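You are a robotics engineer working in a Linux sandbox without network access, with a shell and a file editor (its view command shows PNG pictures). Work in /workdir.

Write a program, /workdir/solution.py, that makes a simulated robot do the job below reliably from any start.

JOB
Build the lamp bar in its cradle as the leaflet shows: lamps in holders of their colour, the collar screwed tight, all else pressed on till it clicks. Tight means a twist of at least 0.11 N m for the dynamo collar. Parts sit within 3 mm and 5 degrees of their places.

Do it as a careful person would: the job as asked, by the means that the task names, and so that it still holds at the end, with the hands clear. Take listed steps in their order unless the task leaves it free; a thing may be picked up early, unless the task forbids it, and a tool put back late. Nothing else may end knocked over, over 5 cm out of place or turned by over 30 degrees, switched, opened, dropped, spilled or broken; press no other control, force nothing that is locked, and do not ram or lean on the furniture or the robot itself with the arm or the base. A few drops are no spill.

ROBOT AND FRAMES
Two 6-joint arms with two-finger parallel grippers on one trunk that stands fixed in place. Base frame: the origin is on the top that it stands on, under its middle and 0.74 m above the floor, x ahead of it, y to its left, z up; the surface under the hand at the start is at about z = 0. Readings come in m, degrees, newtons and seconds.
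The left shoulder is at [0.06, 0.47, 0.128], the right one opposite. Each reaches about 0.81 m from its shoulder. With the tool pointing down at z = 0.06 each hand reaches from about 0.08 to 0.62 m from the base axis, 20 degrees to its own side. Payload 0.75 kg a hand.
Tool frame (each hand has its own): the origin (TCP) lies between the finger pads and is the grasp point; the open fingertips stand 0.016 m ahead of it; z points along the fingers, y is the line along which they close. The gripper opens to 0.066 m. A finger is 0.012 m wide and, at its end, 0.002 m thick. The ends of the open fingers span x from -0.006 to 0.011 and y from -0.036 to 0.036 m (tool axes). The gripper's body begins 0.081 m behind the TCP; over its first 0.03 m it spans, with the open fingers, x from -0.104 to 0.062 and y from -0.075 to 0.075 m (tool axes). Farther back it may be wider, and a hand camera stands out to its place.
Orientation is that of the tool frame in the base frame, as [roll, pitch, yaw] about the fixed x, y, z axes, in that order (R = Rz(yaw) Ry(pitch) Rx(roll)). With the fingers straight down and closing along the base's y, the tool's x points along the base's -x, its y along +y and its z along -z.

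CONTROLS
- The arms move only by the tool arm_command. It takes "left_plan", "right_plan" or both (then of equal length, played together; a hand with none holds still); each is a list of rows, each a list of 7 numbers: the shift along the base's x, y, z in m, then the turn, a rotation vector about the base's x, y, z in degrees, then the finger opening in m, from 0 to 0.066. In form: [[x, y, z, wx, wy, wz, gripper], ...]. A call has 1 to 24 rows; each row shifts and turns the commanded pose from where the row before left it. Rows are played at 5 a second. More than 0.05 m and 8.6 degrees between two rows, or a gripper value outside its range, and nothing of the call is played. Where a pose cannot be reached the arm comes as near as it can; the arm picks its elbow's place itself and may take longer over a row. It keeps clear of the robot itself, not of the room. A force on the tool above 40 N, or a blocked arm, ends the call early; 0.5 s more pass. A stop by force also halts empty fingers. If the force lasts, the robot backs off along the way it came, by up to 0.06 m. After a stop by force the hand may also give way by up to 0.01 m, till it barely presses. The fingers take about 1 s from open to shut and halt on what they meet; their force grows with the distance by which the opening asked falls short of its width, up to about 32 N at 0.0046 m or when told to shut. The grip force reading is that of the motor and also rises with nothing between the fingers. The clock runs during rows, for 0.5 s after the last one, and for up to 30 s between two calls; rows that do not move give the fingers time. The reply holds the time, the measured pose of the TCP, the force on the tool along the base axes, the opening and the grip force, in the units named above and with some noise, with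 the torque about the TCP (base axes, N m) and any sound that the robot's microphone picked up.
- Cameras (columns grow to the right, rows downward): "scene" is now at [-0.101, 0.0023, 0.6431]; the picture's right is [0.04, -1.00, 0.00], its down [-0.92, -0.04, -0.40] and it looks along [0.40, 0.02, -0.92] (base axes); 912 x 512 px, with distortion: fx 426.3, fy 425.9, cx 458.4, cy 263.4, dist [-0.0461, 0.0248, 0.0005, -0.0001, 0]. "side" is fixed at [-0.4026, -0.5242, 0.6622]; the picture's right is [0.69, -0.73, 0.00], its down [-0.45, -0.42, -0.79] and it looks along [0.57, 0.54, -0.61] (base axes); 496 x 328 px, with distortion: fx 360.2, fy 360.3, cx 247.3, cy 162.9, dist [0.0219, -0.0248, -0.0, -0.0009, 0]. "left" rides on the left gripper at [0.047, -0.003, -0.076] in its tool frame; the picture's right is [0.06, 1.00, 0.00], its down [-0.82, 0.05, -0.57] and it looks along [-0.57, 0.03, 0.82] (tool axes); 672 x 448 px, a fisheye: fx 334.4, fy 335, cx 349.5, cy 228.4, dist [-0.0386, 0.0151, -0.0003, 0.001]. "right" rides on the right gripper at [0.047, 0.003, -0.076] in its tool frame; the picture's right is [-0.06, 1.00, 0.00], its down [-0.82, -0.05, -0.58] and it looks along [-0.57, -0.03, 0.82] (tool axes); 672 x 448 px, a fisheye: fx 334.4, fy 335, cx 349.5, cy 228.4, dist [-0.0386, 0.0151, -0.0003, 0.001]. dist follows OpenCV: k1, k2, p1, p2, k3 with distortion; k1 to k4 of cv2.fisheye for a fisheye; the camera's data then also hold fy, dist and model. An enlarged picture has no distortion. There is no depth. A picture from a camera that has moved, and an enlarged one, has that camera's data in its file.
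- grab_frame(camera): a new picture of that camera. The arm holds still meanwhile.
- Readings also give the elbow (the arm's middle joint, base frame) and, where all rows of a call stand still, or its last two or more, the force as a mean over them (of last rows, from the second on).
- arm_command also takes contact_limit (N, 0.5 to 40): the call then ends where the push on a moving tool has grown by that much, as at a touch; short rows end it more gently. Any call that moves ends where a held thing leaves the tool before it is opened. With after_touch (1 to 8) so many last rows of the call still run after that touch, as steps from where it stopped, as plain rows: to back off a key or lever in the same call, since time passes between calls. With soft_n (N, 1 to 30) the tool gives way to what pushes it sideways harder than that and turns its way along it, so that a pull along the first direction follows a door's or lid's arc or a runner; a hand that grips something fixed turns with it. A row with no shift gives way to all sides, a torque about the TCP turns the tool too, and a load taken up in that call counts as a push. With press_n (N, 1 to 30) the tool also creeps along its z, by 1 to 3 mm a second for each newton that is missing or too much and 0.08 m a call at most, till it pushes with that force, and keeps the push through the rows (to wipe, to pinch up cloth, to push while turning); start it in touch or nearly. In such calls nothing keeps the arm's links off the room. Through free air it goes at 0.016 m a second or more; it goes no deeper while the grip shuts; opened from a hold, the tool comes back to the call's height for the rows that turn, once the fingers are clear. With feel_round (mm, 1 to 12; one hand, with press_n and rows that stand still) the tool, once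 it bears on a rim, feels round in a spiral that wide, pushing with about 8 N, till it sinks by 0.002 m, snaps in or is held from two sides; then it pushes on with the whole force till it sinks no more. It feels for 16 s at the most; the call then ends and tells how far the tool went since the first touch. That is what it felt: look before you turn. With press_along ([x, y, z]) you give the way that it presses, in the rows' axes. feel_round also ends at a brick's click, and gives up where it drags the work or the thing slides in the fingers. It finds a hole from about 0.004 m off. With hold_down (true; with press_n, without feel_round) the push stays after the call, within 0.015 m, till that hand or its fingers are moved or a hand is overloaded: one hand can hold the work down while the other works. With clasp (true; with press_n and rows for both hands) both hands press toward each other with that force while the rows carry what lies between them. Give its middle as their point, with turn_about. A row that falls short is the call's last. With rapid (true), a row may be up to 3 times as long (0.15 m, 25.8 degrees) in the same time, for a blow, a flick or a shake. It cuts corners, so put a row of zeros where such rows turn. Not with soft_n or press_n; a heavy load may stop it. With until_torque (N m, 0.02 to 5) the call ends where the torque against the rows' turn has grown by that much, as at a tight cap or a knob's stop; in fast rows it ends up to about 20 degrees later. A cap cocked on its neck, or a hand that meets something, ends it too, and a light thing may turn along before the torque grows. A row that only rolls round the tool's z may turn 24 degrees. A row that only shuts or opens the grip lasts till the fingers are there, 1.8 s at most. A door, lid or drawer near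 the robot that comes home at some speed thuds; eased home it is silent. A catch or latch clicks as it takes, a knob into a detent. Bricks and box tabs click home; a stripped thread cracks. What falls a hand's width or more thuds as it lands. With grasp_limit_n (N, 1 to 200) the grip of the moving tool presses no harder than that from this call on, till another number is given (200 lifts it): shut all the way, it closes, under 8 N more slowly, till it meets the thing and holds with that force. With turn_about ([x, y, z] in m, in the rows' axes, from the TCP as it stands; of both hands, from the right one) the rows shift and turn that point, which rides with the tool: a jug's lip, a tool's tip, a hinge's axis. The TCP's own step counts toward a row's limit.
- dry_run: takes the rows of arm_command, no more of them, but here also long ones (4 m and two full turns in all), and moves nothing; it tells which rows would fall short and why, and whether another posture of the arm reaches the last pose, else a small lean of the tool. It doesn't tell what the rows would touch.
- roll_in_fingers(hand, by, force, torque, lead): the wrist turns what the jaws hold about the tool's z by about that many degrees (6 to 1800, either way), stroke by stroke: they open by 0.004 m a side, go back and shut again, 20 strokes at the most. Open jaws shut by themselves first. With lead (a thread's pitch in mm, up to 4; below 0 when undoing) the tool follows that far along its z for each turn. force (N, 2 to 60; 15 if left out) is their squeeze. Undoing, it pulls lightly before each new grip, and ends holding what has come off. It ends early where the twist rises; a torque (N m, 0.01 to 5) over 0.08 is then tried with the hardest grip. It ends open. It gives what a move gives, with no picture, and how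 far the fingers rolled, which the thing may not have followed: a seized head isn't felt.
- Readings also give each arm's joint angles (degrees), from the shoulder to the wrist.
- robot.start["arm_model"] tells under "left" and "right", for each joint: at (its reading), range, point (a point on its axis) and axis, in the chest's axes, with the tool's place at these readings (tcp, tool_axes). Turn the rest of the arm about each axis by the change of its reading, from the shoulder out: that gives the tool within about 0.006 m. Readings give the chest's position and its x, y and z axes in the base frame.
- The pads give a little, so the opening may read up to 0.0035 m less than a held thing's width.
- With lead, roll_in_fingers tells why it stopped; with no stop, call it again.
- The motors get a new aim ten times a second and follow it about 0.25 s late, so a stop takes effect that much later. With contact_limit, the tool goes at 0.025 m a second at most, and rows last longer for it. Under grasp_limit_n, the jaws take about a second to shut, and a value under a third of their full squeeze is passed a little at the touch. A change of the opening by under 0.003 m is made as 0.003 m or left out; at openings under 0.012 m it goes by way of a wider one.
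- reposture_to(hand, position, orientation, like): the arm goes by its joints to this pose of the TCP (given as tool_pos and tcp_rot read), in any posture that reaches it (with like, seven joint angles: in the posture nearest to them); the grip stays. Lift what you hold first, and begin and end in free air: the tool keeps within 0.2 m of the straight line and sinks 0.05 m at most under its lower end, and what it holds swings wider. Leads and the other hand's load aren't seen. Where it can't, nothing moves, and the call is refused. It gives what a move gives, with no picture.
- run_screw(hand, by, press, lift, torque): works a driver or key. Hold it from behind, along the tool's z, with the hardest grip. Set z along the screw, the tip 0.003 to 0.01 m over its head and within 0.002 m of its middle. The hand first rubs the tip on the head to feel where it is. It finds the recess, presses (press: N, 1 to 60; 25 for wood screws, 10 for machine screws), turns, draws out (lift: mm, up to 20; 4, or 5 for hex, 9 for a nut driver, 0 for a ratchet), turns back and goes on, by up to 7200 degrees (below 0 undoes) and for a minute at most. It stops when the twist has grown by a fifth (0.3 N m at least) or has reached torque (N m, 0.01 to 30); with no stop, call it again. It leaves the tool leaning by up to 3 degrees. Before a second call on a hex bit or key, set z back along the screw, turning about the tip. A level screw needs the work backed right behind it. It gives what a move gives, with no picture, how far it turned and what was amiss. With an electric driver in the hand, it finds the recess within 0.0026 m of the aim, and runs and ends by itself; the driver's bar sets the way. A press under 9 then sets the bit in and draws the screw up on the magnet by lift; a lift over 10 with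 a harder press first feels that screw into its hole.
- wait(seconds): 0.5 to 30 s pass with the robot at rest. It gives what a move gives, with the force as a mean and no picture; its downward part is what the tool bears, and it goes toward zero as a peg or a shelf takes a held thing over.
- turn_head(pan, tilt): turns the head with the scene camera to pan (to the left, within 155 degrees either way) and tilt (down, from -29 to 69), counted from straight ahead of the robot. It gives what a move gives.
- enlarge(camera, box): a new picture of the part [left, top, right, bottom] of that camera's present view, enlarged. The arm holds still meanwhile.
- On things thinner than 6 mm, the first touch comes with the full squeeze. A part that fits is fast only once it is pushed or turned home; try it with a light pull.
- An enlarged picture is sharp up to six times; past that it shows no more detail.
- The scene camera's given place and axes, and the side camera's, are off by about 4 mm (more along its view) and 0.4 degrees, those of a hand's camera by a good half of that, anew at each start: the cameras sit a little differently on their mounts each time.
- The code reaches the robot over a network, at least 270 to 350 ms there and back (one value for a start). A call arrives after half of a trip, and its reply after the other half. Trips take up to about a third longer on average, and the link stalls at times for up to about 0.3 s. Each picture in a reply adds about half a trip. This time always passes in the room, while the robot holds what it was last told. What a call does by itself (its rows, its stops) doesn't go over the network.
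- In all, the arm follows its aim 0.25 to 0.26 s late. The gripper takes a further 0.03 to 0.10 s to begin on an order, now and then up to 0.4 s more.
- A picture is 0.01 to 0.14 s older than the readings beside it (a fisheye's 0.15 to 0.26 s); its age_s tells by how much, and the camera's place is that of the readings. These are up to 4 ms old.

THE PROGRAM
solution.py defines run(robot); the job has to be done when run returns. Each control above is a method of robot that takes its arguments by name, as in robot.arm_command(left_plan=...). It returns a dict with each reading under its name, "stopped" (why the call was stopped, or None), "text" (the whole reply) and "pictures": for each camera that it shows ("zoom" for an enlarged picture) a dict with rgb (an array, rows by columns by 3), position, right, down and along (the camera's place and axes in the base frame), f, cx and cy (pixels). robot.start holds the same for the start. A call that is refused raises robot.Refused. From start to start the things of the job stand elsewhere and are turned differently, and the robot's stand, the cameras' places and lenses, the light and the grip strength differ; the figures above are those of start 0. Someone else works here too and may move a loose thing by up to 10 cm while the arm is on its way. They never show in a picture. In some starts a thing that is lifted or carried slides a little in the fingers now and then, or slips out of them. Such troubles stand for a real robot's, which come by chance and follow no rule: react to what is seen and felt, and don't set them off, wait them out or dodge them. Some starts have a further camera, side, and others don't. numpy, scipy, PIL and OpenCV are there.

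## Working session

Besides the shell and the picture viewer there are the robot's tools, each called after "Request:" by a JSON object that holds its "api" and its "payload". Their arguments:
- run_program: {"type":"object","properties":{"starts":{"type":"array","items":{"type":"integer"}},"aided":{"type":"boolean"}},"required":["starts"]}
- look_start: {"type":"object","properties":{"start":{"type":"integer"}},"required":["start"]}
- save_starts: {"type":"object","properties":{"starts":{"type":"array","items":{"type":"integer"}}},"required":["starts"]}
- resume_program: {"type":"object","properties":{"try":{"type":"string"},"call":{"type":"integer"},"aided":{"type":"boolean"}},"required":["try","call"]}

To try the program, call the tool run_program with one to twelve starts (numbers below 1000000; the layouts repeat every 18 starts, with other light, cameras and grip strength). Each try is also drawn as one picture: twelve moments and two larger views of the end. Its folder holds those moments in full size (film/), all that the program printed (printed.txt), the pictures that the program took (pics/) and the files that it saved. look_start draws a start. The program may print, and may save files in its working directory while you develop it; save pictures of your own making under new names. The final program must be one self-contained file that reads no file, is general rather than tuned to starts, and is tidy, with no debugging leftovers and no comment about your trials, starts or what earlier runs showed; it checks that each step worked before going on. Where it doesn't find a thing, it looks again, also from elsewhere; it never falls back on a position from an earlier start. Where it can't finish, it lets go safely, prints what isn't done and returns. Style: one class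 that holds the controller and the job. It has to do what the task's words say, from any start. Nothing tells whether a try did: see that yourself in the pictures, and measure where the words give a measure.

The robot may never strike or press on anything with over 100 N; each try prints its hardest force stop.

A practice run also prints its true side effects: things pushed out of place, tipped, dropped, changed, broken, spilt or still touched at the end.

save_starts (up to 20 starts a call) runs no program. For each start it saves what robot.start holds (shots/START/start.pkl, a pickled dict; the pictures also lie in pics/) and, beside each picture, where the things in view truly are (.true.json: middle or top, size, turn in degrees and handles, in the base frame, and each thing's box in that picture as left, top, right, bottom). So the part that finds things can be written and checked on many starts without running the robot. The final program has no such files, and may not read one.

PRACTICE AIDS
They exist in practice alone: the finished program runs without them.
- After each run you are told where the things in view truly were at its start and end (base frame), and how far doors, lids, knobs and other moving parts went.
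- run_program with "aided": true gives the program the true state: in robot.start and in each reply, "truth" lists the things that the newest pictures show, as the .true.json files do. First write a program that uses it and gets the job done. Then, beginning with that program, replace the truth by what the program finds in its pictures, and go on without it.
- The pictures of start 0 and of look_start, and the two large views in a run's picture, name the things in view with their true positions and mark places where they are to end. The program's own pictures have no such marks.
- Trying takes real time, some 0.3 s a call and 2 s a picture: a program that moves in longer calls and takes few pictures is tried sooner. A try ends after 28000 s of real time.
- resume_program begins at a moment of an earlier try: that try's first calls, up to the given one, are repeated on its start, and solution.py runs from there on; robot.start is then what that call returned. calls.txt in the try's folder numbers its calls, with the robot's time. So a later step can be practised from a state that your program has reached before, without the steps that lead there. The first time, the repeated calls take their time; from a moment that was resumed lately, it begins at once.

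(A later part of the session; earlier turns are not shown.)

```bash
cd /workdir; ls; ls dev; wc -l dev/p*_*.py
```

```text
dev
dev_bak_031
pics
runs
shots
solution.py
start0
__pycache__
an.py
ba.py
bars.pkl
base.py
build.sh
cal0.pkl
core.py
ed.py
ev.py
exp.py
fake.py
kfit.py
lay0.pkl
lay1.pkl
lay10.pkl
lay11.pkl
lay12.pkl
lay13.pkl
lay14.pkl
lay15.pkl
lay16.pkl
lay17.pkl
lay2.pkl
lay3.pkl
lay4.pkl
lay5.pkl
lay6.pkl
lay7.pkl
lay8.pkl
lay9.pkl
logs.py
p1_geo.py
p2_shapes.py
p3_vision.py
p4_control.py
p5_seeing.py
p6_plan.py
p7_job.py
plot.py
prof.py
sol_whole.py
t1.py
t10.py
t11.py
t12.py
t13.py
t14.py
t15.py
t16.py
t17.py
t18.py
t19.py
t2.py
t20.py
t21.py
t22.py
t23.py
t24.py
t25.py
t3.py
t4.py
t5.py
t6.py
t7.py
t8.py
t9.py
   226 dev/p1_geo.py
   205 dev/p2_shapes.py
   291 dev/p3_vision.py
   248 dev/p4_control.py
   374 dev/p5_seeing.py
   210 dev/p6_plan.py
   431 dev/p7_job.py
  1985 total
```

```bash
cd /workdir/dev; cat p7_job.py
```

```text
    # ------------------------------------------------------------ handling a part

    def held_pose(self):
        return self.tool(self.held.hand) @ self.held.in_hand

    def relax(self, hand):
        """Puts the motors' aim where the arm stands, so that it presses on nothing."""
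        joints = self.joints(hand)
        self.drive(hand, [joints - joint_give(joints)[0]], pace=0.4)
        self.strain[hand] = 0

    def rise(self, hand, height=HOVER):
        self.line(hand, above(self.tool(hand), height))

    def lower(self, hand, goal, heights, point=np.zeros(3), tolerance=0.9 * MM):
        """Comes down toward a pose, pausing at heights above it till a point of the tool is over its place.

        Tells whether the way was free.
        """
        for height in heights:
            for attempt in range(5):
                stage, push = above(goal, height + 1.5 * MM * (attempt == 0)), self.reply[hand + "_force"][2]
                stopped = self.line(hand, stage, pace=0.4)
                miss = self.miss(hand, stage, point)
                self.trace("lower", height / MM, miss / MM, self.reply[hand + "_force"])
                if stopped or (miss[2] < -2 * MM and self.reply[hand + "_force"][2] > max(push, 2) + 3):
                    return False
                if norm(miss[:2]) < tolerance * (1 + 0.2 * attempt) and miss[2] > -4 * MM:
                    break
        return True

    def sight(self, hand, part):
        """Where the hand's camera sees a part that is expected below it."""
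        thing = PARTS[part.kind]
        spot = middle_of(thing, part.pose)
        view = self.look(hand, spot, 3 * thing.radius + 0.01)
        for other, pose in self.surroundings(without=part):
            hide(view.free, view, other, pose, within=norm(spot - view.pose[:3, 3]) - thing.radius)
        pose, merit = self.refit(view, part.kind, part.pose, 3 * MM, 1500)
        if merit < 1.5:
            other = self.match(view, middle_of(thing, pose), part.kind)[1]
            other, other_merit = self.refit(view, part.kind, other, 2 * MM, 600)
            if other_merit > merit + 0.05:
                pose, merit = other, other_merit
        self.trace("sight", view, part.kind, pose, part.pose, merit)
        if merit < 1.0:
            self.loose.remove(part)
            raise Trouble(f"the {part.kind} is not where it was")
        return pose

    def take(self, part, pick):
        """Picks a part up; or, if it lies otherwise than the pick supposes, only notes how it lies."""
        hand, kind, width = pick.hand, part.kind, self.pinch_width(part.kind, pick.grasp)
        for other in SIDE.keys() - {hand}:
            self.park(other)
        self.opening[hand] = pick.opening
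        self.travel(hand, self.posture(hand, above(part.pose @ pick.grasp, HOVER), pick.posture))
        before, part.pose = part.pose, self.sight(hand, part)
        shift = middle_of(PARTS[kind], part.pose) - middle_of(PARTS[kind], before)
        if norm(shift) > 8 * MM or norm(part.pose[:3, 2] - before[:3, 2]) > 8 * DEG:
            return False
        goal = (part.pose if kind in ("blinker", "propeller") else aligned(before, part.pose)) @ pick.grasp
        if not self.lower(hand, goal, [0.012], tolerance=min(1.5 * MM, (pick.opening - width) / 5)):
            raise Trouble(f"something is in the way of the {kind}")
        self.line(hand, goal, pace=0.25)
        self.trace("down", self.miss(hand, goal) / MM, self.reply[hand + "_force"])
        self.relax(hand)
        shut, tool = self.grip(hand, 0), self.tool(hand)
        self.trace("shut", shut / MM, self.miss(hand, goal) / MM)
        if abs(shut + 1.2 * MM - width) > 2.5 * MM:
            self.grip(hand, pick.opening)
            raise Trouble(f"the {kind} is not between the fingers as it should be")
        slip = frame((inverse(goal) @ tool)[:3, 3] * [1, 0, 1])
        self.loose.remove(part)
        self.held = SimpleNamespace(hand=hand, kind=kind, in_hand=inverse(goal @ slip) @ part.pose, width=shut)
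        self.rise(hand)
        self.check_grip()
        return True

    def check_grip(self):
        held = self.held
        if self.reply[held.hand + "_gripper_width"] < held.width / 2:
            self.held = None
            raise Trouble(f"the {held.kind} slipped out of the fingers")

    def show_pins(self):
        """Turns the held part's pins toward the head's camera and measures how they are turned about its axis."""
        held, eye = self.held, self.wide["scene"].pose[:3, 3]
        spot = self.seat(0, 200)[:3, 3] + [0.02, -0.12 * SIDE[held.hand], 0]
        poses = (frame(spot) @ turned(EZ, bearing(spot - eye)) @ turned(EY, np.arccos(unit(spot - eye)[2]))
                 @ np.array([frame(turn=35 * DEG * way) @ turned(EZ, roll * DEG)
                             for way in circle(8) for roll in range(0, 360, 30)]))
        postures = self.postures(held.hand, poses @ inverse(held.in_hand)).reshape(-1, 6)
        postures = postures[joint_room(postures) > 5 * DEG]
        postures = postures[self.clearance(held.hand, postures, 0.03, self.surroundings()) > 0.02]
        for posture in sorted(postures, key=lambda joints: norm(joints - self.joints(held.hand)))[:15:5]:
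            self.travel(held.hand, posture)
            self.check_grip()
            pose = self.held_pose()
            view = self.look("scene", pose[:3, 3], 0.06)
            roll, match = pin_roll(view, pose)
            self.trace("pins", view, held.kind, pose @ turned(EZ, roll), pose, roll / DEG, match)
            if match > 0.6:
                held.in_hand = held.in_hand @ turned(EZ, roll)
                return
        raise Trouble("the pins are not to be seen")

    def let_go(self):
        """Opens the fingers a little and lifts the hand off the part."""
        hand = self.held.hand
        self.relax(hand)
        self.grip(hand, self.held.width + 0.009)
        self.held = None
        self.rise(hand)

    def put_down(self, rest, posture):
        """Lays the held part down in a resting pose, and gives the pose in which it is left."""
        hand, tool = self.held.hand, rest @ inverse(self.held.in_hand)
        self.travel(hand, self.posture(hand, above(tool, HOVER), posture))
        self.check_grip()
        self.heard = ""
        self.lower(hand, tool, [0.006], tolerance=3 * MM)
        self.push(rest, [1])
        left = shifted(rest, (self.held_pose() - rest)[:3, 3] * [1, 1, 0])
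        self.let_go()
        return left

    # ------------------------------------------------------------ fitting a part

    def locate_seat(self, view, seat, spread):
        """How far off a view shows a seat, going by the board and all that stands on it nearby."""
        bar, view = self.furniture["bar"], SimpleNamespace(**{**vars(view), "free": view.free.copy()})
        hide(view.free, view, PARTS[self.held.kind], self.held_pose(), 3 * view.grain)
        thing = self.built_up([part for part in self.fitted if norm(part.pose[:2, 3] - seat[:2, 3]) < 0.1])

        def sightings(steps):
            return [(view, inverse(view.pose) @ moved(seat, steps) @ inverse(seat) @ bar, thing)]

        steps, _, share = fit_edges(sightings, np.multiply(spread, [MM] * 3 + [DEG] * 3), (8, 6, 4, 3, 2, 2))
        self.trace("seat", view, thing, moved(seat, steps) @ inverse(seat) @ bar, seat, steps / ([MM] * 3 + [DEG] * 3), share)
        return steps[:3] * (share > 0.2)

    def measure_hold(self, seat):
        """Measures, with the hand's camera and the head's, how the held part sits in the fingers.

        Gives the shift from where the arm's readings put the seat to where it is seen.
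        """
        held, thing = self.held, PARTS[self.held.kind]
        tool, pose, width = self.tool(held.hand), self.held_pose(), np.clip(2.5 * thing.radius, 0.07, 0.12)
        close, far = [self.look(camera, middle_of(thing, pose), width, held=True) for camera in (held.hand, "scene")]
        offset = self.locate_seat(self.look(held.hand), seat, [1.2, 1.2, 1.2, 0.5, 0.5, 0.5])
        far.pose = shifted(far.pose, offset - self.locate_seat(far, seat, [0.8, 0.6, 0.2, 0.02, 0.02, 0.2]))
        far.slack = MM * tool[:3, 1]
        found = locate_held([close, far], held.kind, pose, tool)
        held.in_hand = inverse(tool) @ found
        aside = lay_on_edges([far], thing, found, doubts([1.7 * far.slack]), (5, 4, 3, 2))[0]
        self.trace("hold", close, held.kind, found, pose, (aside - found)[:3, 3] / MM)
        self.trace("hold2", far, held.kind, aside, pose, offset)
        return offset - (aside - found)[:3, 3]

    def bring(self, seat):
        """Holds the part over its seat; gives the pose that it is to have there, by this arm's readings."""
        held = self.held
        for _ in range(3):
            before = held.in_hand
            costs, places, postures = self.fits(held.kind, held.hand, inverse(before), seat, self.surroundings(), -MM)
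            best = np.argmin(costs + 0.1 * norm(postures - self.joints(held.hand)))
            self.trace("bring", costs[best], postures[best] / DEG)
            if not np.isfinite(costs[best]):
                break
            hover = above(places[best] @ inverse(before), (STAGES[held.kind][0] + 11) * MM)
            self.travel(held.hand, self.posture(held.hand, hover, postures[best]))
            self.check_grip()
            offset = self.measure_hold(seat)
            change = difference(before, held.in_hand)
            if norm(change[:3]) < 5 * MM and norm(change[3:]) < 6 * DEG:
                return shifted(places[best], offset)
        raise Trouble(f"the {held.kind} cannot be fitted as it is held")

    def bear(self, goal, force):
        """Aims the held part at a pose and pushes it straight down with a force."""
        hand, in_hand = self.held.hand, self.held.in_hand
        strain = joint_loads(hand, self.joints(hand), in_hand[:3, 3], -force * EZ) / STIFFNESS
        self.line(hand, goal @ inverse(in_hand), pace=0.15, strain=strain)
        self.trace("bear", force, self.held_pose()[2, 3] / MM, difference(goal, self.held_pose()) / ([MM] * 3 + [DEG] * 3),
                   self.reply[hand + "_force"], self.reply[hand + "_gripper_width"] / MM, self.heard)
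        self.check_grip()

    def height_over(self, place):
        return self.held_pose()[2, 3] - place[2, 3]

    def push(self, place, forces):
        """Pushes the held part toward its place with each force till it sinks no more, or till it clicks."""
        for force in forces:
            for _ in range(12):
                height = self.height_over(place)
                if self.heard.count("snap") > self.heard.count("pop") or height < -5 * MM:
                    return
                self.bear(shifted(place, max(height - 4 * MM, -2 * MM) * EZ), force)
                if self.height_over(place) > height - 2 * MM:
                    break

    def enter(self, place):
        """Lowers the held part, pushing harder only while it sinks; tells whether it has found its way in."""
        held = self.held
        self.lower(held.hand, place @ inverse(held.in_hand), np.array(STAGES[held.kind]) * MM, held.in_hand[:3, 3])
        for force in 1, 4, 8:
            height = self.height_over(place)
            self.push(place, [force])
            if "snap" in self.heard or self.height_over(place) < CATCH[held.kind] * MM:
                return True
            if self.height_over(place) > height - 0.3 * MM:
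                break
        return False

    def press_home(self, place):
        """Pushes ever harder, and at last rocks a part with pins or a shaft; tells whether it clicked."""
        self.push(place, [7, 12, 17, 23, 29])
        if self.held.kind in FITTING_TURNS:
            closing = self.tool(self.held.hand)[:3, 1]
            for axis, sign in product([EZ, closing, np.cross(EZ, closing)], (1, -1)):
                self.push(moved(place, np.append(np.zeros(3), sign * 3 * DEG * axis)), [31])
        return "snap" in self.heard

    def fit(self, seat):
        """Sets the held part into its seat till it clicks, or the collar onto its thread, and lets go."""
        held = self.held
        if held.kind == "dynamo":
            self.show_pins()
        self.heard = ""
        for along, across in SEARCH:
            place = self.bring(seat)
            sight = unit((place[:3, 3] - self.camera_now(held.hand).pose[:3, 3]) * [1, 1, 0])
            trial = shifted(place, (along * sight + across * np.cross(EZ, sight)) * MM)
            self.trace("try", along, across, sight)
            if self.enter(trial) and (held.kind == "collar" or self.press_home(trial)):
                self.trace("seated", difference(place, self.held_pose()) / ([MM] * 3 + [DEG] * 3), sight)
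                return self.let_go()
            self.relax(held.hand)
            self.rise(held.hand, (STAGES[held.kind][0] + 11) * MM - self.height_over(place))
            self.check_grip()
            if self.board_displaced() is not None:
                raise Trouble("the board has come up in its cradle")
        raise Trouble(f"the {held.kind} does not go into its seat")

    def roll_collar(self, hand, seat, by):
        """Takes the collar afresh from above and rolls it; tells whether it held the torque at once."""
        over = self.posture(hand, leaning(seat[:3, 3] + 0.075 * EZ, 0, 0, 0), self.PARKED)
        self.opening[hand] = 0.056
        self.travel(hand, np.append(over[:5], -SIDE[hand] * np.sign(by) * 150 * DEG))
        goal = leaning(seat[:3, 3] + 0.046 * EZ, bearing(self.tool(hand)[:3, 0]), 0, 0)
        self.lower(hand, goal, [0.016, 0], tolerance=1.5 * MM)
        self.relax(hand)
        reply = self.call("roll_in_fingers", hand=hand, by=by, force=15, torque=COLLAR_TORQUE,
                          lead=COLLAR_PITCH * int(np.sign(by)))
        self.trace("rolled", reply["fingers rolled"], reply["stopped"], self.tool(hand)[:3, 3] / MM, self.heard)
        self.aim[hand] = self.joints(hand) - joint_give(self.joints(hand))[0]
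        self.opening[hand], tool = FULLY_OPEN, self.tool(hand)
        self.line(hand, shifted(tool, seat[:3, 3] + 0.075 * EZ - tool[:3, 3]))
        return "twist" in str(reply["stopped"]) and reply["fingers rolled"] < 30

    def screw_tight(self, hand, seat):
        """Screws the collar down; if it gets tight short of its seat, it is backed off and tried again."""
        for _ in range(14):
            if self.roll_collar(hand, seat, 1440):
                self.park(hand)
                pose = self.look_in_seat("collar", seat)[0]
                if pose[2, 3] - seat[2, 3] < 3 * MM:
                    return
                self.roll_collar(hand, seat, -400)
        raise Trouble("the collar does not get tight")

    # ------------------------------------------------------------ the job

    def set_aside(self):
        """Puts the held part down on a free spot, as nearly at rest as its hold allows."""
        held, things = self.held, self.surroundings()
        pick = SimpleNamespace(cost=0, hand=held.hand, grasp=inverse(held.in_hand))
        spots = self.free_spots(held.hand, things)
        for tilt in np.array([0] * (held.kind in STANDING) + [90, 65, 115, 40, 20]) * DEG:
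            options = self.put_downs(held.kind, pick, spots, tilt, things)
            if options:
                best = min(options, key=lambda option: option.cost + self.restlessness * self.chance.random())
                return self.put_down(best.rest, best.rest_posture)
        rest = leaning(spots[0], bearing(SHOULDER[held.hand] - spots[0]), 0, 0) @ held.in_hand
        return self.put_down(shifted(rest, -carry(rest, PARTS[held.kind].hull)[:, 2].min() * EZ), self.PARKED)

    def recover(self):
        """Gets back to empty hands and parked arms."""
        for hand in SIDE:
            if self.tool(hand)[2, 3] < 0.13:
                with suppress(Trouble):
                    self.relax(hand)
                    self.rise(hand)
        for _ in range(4):
            with suppress(Trouble):
                if self.held:
                    self.check_grip()
                    self.set_aside()
        for hand in SIDE:
            try:
                self.park(hand)
            except Trouble:
                with suppress(Trouble):
                    self.rise(hand, 0.12)
                self.follow(hand, [self.PARKED])

    def settle_board(self):
        """If the board is caught on the cradle's rim, rubs on its raised side with shut fingers till it drops back."""
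        for force in 6, 9, 12, 15:
            board = self.board_displaced()
            if board is None:
                return
            spots = carry(board, np.array(list(product((-12, 12), (48, 58, -30), [BOARD_Z]))) * MM)
            tools = np.array([leaning(spot, heading * DEG, lean * DEG, 0) @ frame(-FINGERTIP * EZ - PAD_MIDDLE * EX)
                              for spot in spots[spots[:, 2] > spots[:, 2].mean() - 2 * MM]
                              for heading, lean in product(range(0, 360, 30), (0, 25))])
            plans = {hand: self.reach(hand, above(tools, 5 * MM), [0], self.surroundings(), press=True) for hand in SIDE}
            hand = min(SIDE, key=lambda name: plans[name][0].min())
            best = plans[hand][0].argmin()
            self.opening[hand] = 0
            self.travel(hand, self.posture(hand, above(tools[best], HOVER), plans[hand][1][best]))
            self.lower(hand, tools[best], [0.004], tolerance=2 * MM)
            lowward = unit(board[:3, 2] * [1, 1, 0])
            for drag in 0, 1, -0.5, 1:
                strain = joint_loads(hand, self.joints(hand), FINGERTIP * EZ, force * (drag * lowward - EZ)) / STIFFNESS
                self.line(hand, shifted(tools[best], (3 * drag * lowward - 2 * EZ) * MM), pace=0.15, strain=strain)
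                self.trace("rub", force, drag, self.miss(hand, tools[best]) / MM, self.reply[hand + "_force"])
            self.recover()
        raise Trouble("the board does not go back into its cradle")

    def start_over(self, kind, seat, trouble):
        """After a trouble: empties the hands and looks at everything again, also into the seat."""
        print(f"{kind}: {trouble}")
        self.restlessness += 0.3
        self.recover()
        if self.held:
            raise Trouble(f"the {kind} cannot be put down")
        self.map_workplace()
        self.settle_board()
        pose, merit = self.look_in_seat(kind, seat)
        self.loose = [part for part in self.loose if norm(part.pose[:2, 3] - seat[:2, 3]) > 6 * MM]
        if merit > 1.25:
            self.loose.append(Part(kind, pose, merit, shows=0))
        self.survey()

    def handle(self, part, pick, seat):
        """Carries out a plan; tells whether it ended with the part fitted."""
        self.trace("==", part.kind, part.pose[:3, 3] / MM, pick.hand, pick.cost, "lean", round(np.arccos(np.clip(-pick.grasp[2, 2], -1, 1)) / DEG),
                   "cam", ["side", "top"][int(pick.grasp[2, 0] > 0)], round((pick.opening - self.pinch_width(part.kind, pick.grasp)) / MM),
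                   "endwise" * int(abs(pick.grasp[2, 1]) > 0.7), pick.rest is not None and pick.rest[:3, 3] / MM)
        part.failures += 1
        if not self.take(part, pick):
            part.failures -= 0.7
        elif pick.rest is not None:
            self.loose.append(Part(part.kind, self.put_down(pick.rest, pick.rest_posture)))
        else:
            self.fit(seat)
            self.fitted.append(Part(part.kind, seat))
            return True
        return False

    def install(self, kind, seat):
        """Fits a part of a kind in a seat, beginning anew when something goes wrong."""
        self.restlessness = 0
        for _ in range(16):
            if not self.loose_parts(kind):
                self.search(kind)
            try:
                part, pick = self.choose(kind, seat)
                if self.handle(part, pick, seat):
                    break
            except (Trouble, ValueError) as trouble:
                self.start_over(kind, seat, trouble)
        else:
            raise Trouble(f"the {kind} could not be fitted")
        if kind == "collar":
            self.screw_tight(pick.hand, seat)

    def clear_the_way(self):
        """Moves parts away from the bar that would be hard to take once the earlier ones stand on it."""
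        bar, seats = self.furniture["bar"], {kind: self.seat(y, z) for step in STEPS for kind, y, z in step}
        for part in sorted(self.loose, key=lambda part: norm(part.pose[:3, 3] - bar[:3, 3])):
            if part not in self.loose or part.kind == "dynamo" or abs((inverse(bar) @ part.pose)[0, 3]) > 0.12:
                continue
            later = self.fixtures() + [(LEAFLET, self.leaflet)] + self.yet_to_come(part.kind)
            picks = self.picks(part.kind, part.pose, later, to_fit=False)
            overhung = part.kind == "cap" and norm(part.pose[:2, 3] - bar[:2, 3]) < PARTS["propeller"].radius + 0.03
            if overhung or len(picks) < 6 or picks[0].cost > 2.2:
                try:
                    pick = self.plan_move(part.kind, part.pose, seats[part.kind], self.surroundings(without=part))
                    if pick:
                        self.handle(part, pick, None)
                except Trouble as trouble:
                    self.start_over(part.kind, seats[part.kind], trouble)

    def prepare(self):
        """Gets the arms out of the way, finds everything and calibrates the arms."""
        for hand in SIDE:
            self.follow(hand, [self.PARKED])
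        for pan, tilt in (0, 63), (0, 54), (20, 63), (-20, 63):
            if not self.furniture:
                self.call("turn_head", pan=pan, tilt=tilt)
                with suppress(Trouble):
                    self.map_workplace()
        if not self.furniture:
            raise Trouble("the bar is not to be seen")
        self.survey()
        for hand in SIDE:
            self.calibrate_arm(hand)
        self.clear_the_way()

    def build(self):
        todo = [place for step in STEPS for place in step]
        try:
            self.prepare()
            while todo:
                self.install(todo[0][0], self.seat(*todo[0][1:]))
                todo.pop(0)
        except Trouble as trouble:
            print(f"Stopping: {trouble}")
        if self.furniture:
            self.recover()
        print("Not done: " + ", ".join(kind for kind, _, _ in todo) if todo else "The lamp bar is built.")

    def trace(self, *args):
        pass


def run(robot):
    LampBarBuilder(robot).build()
```

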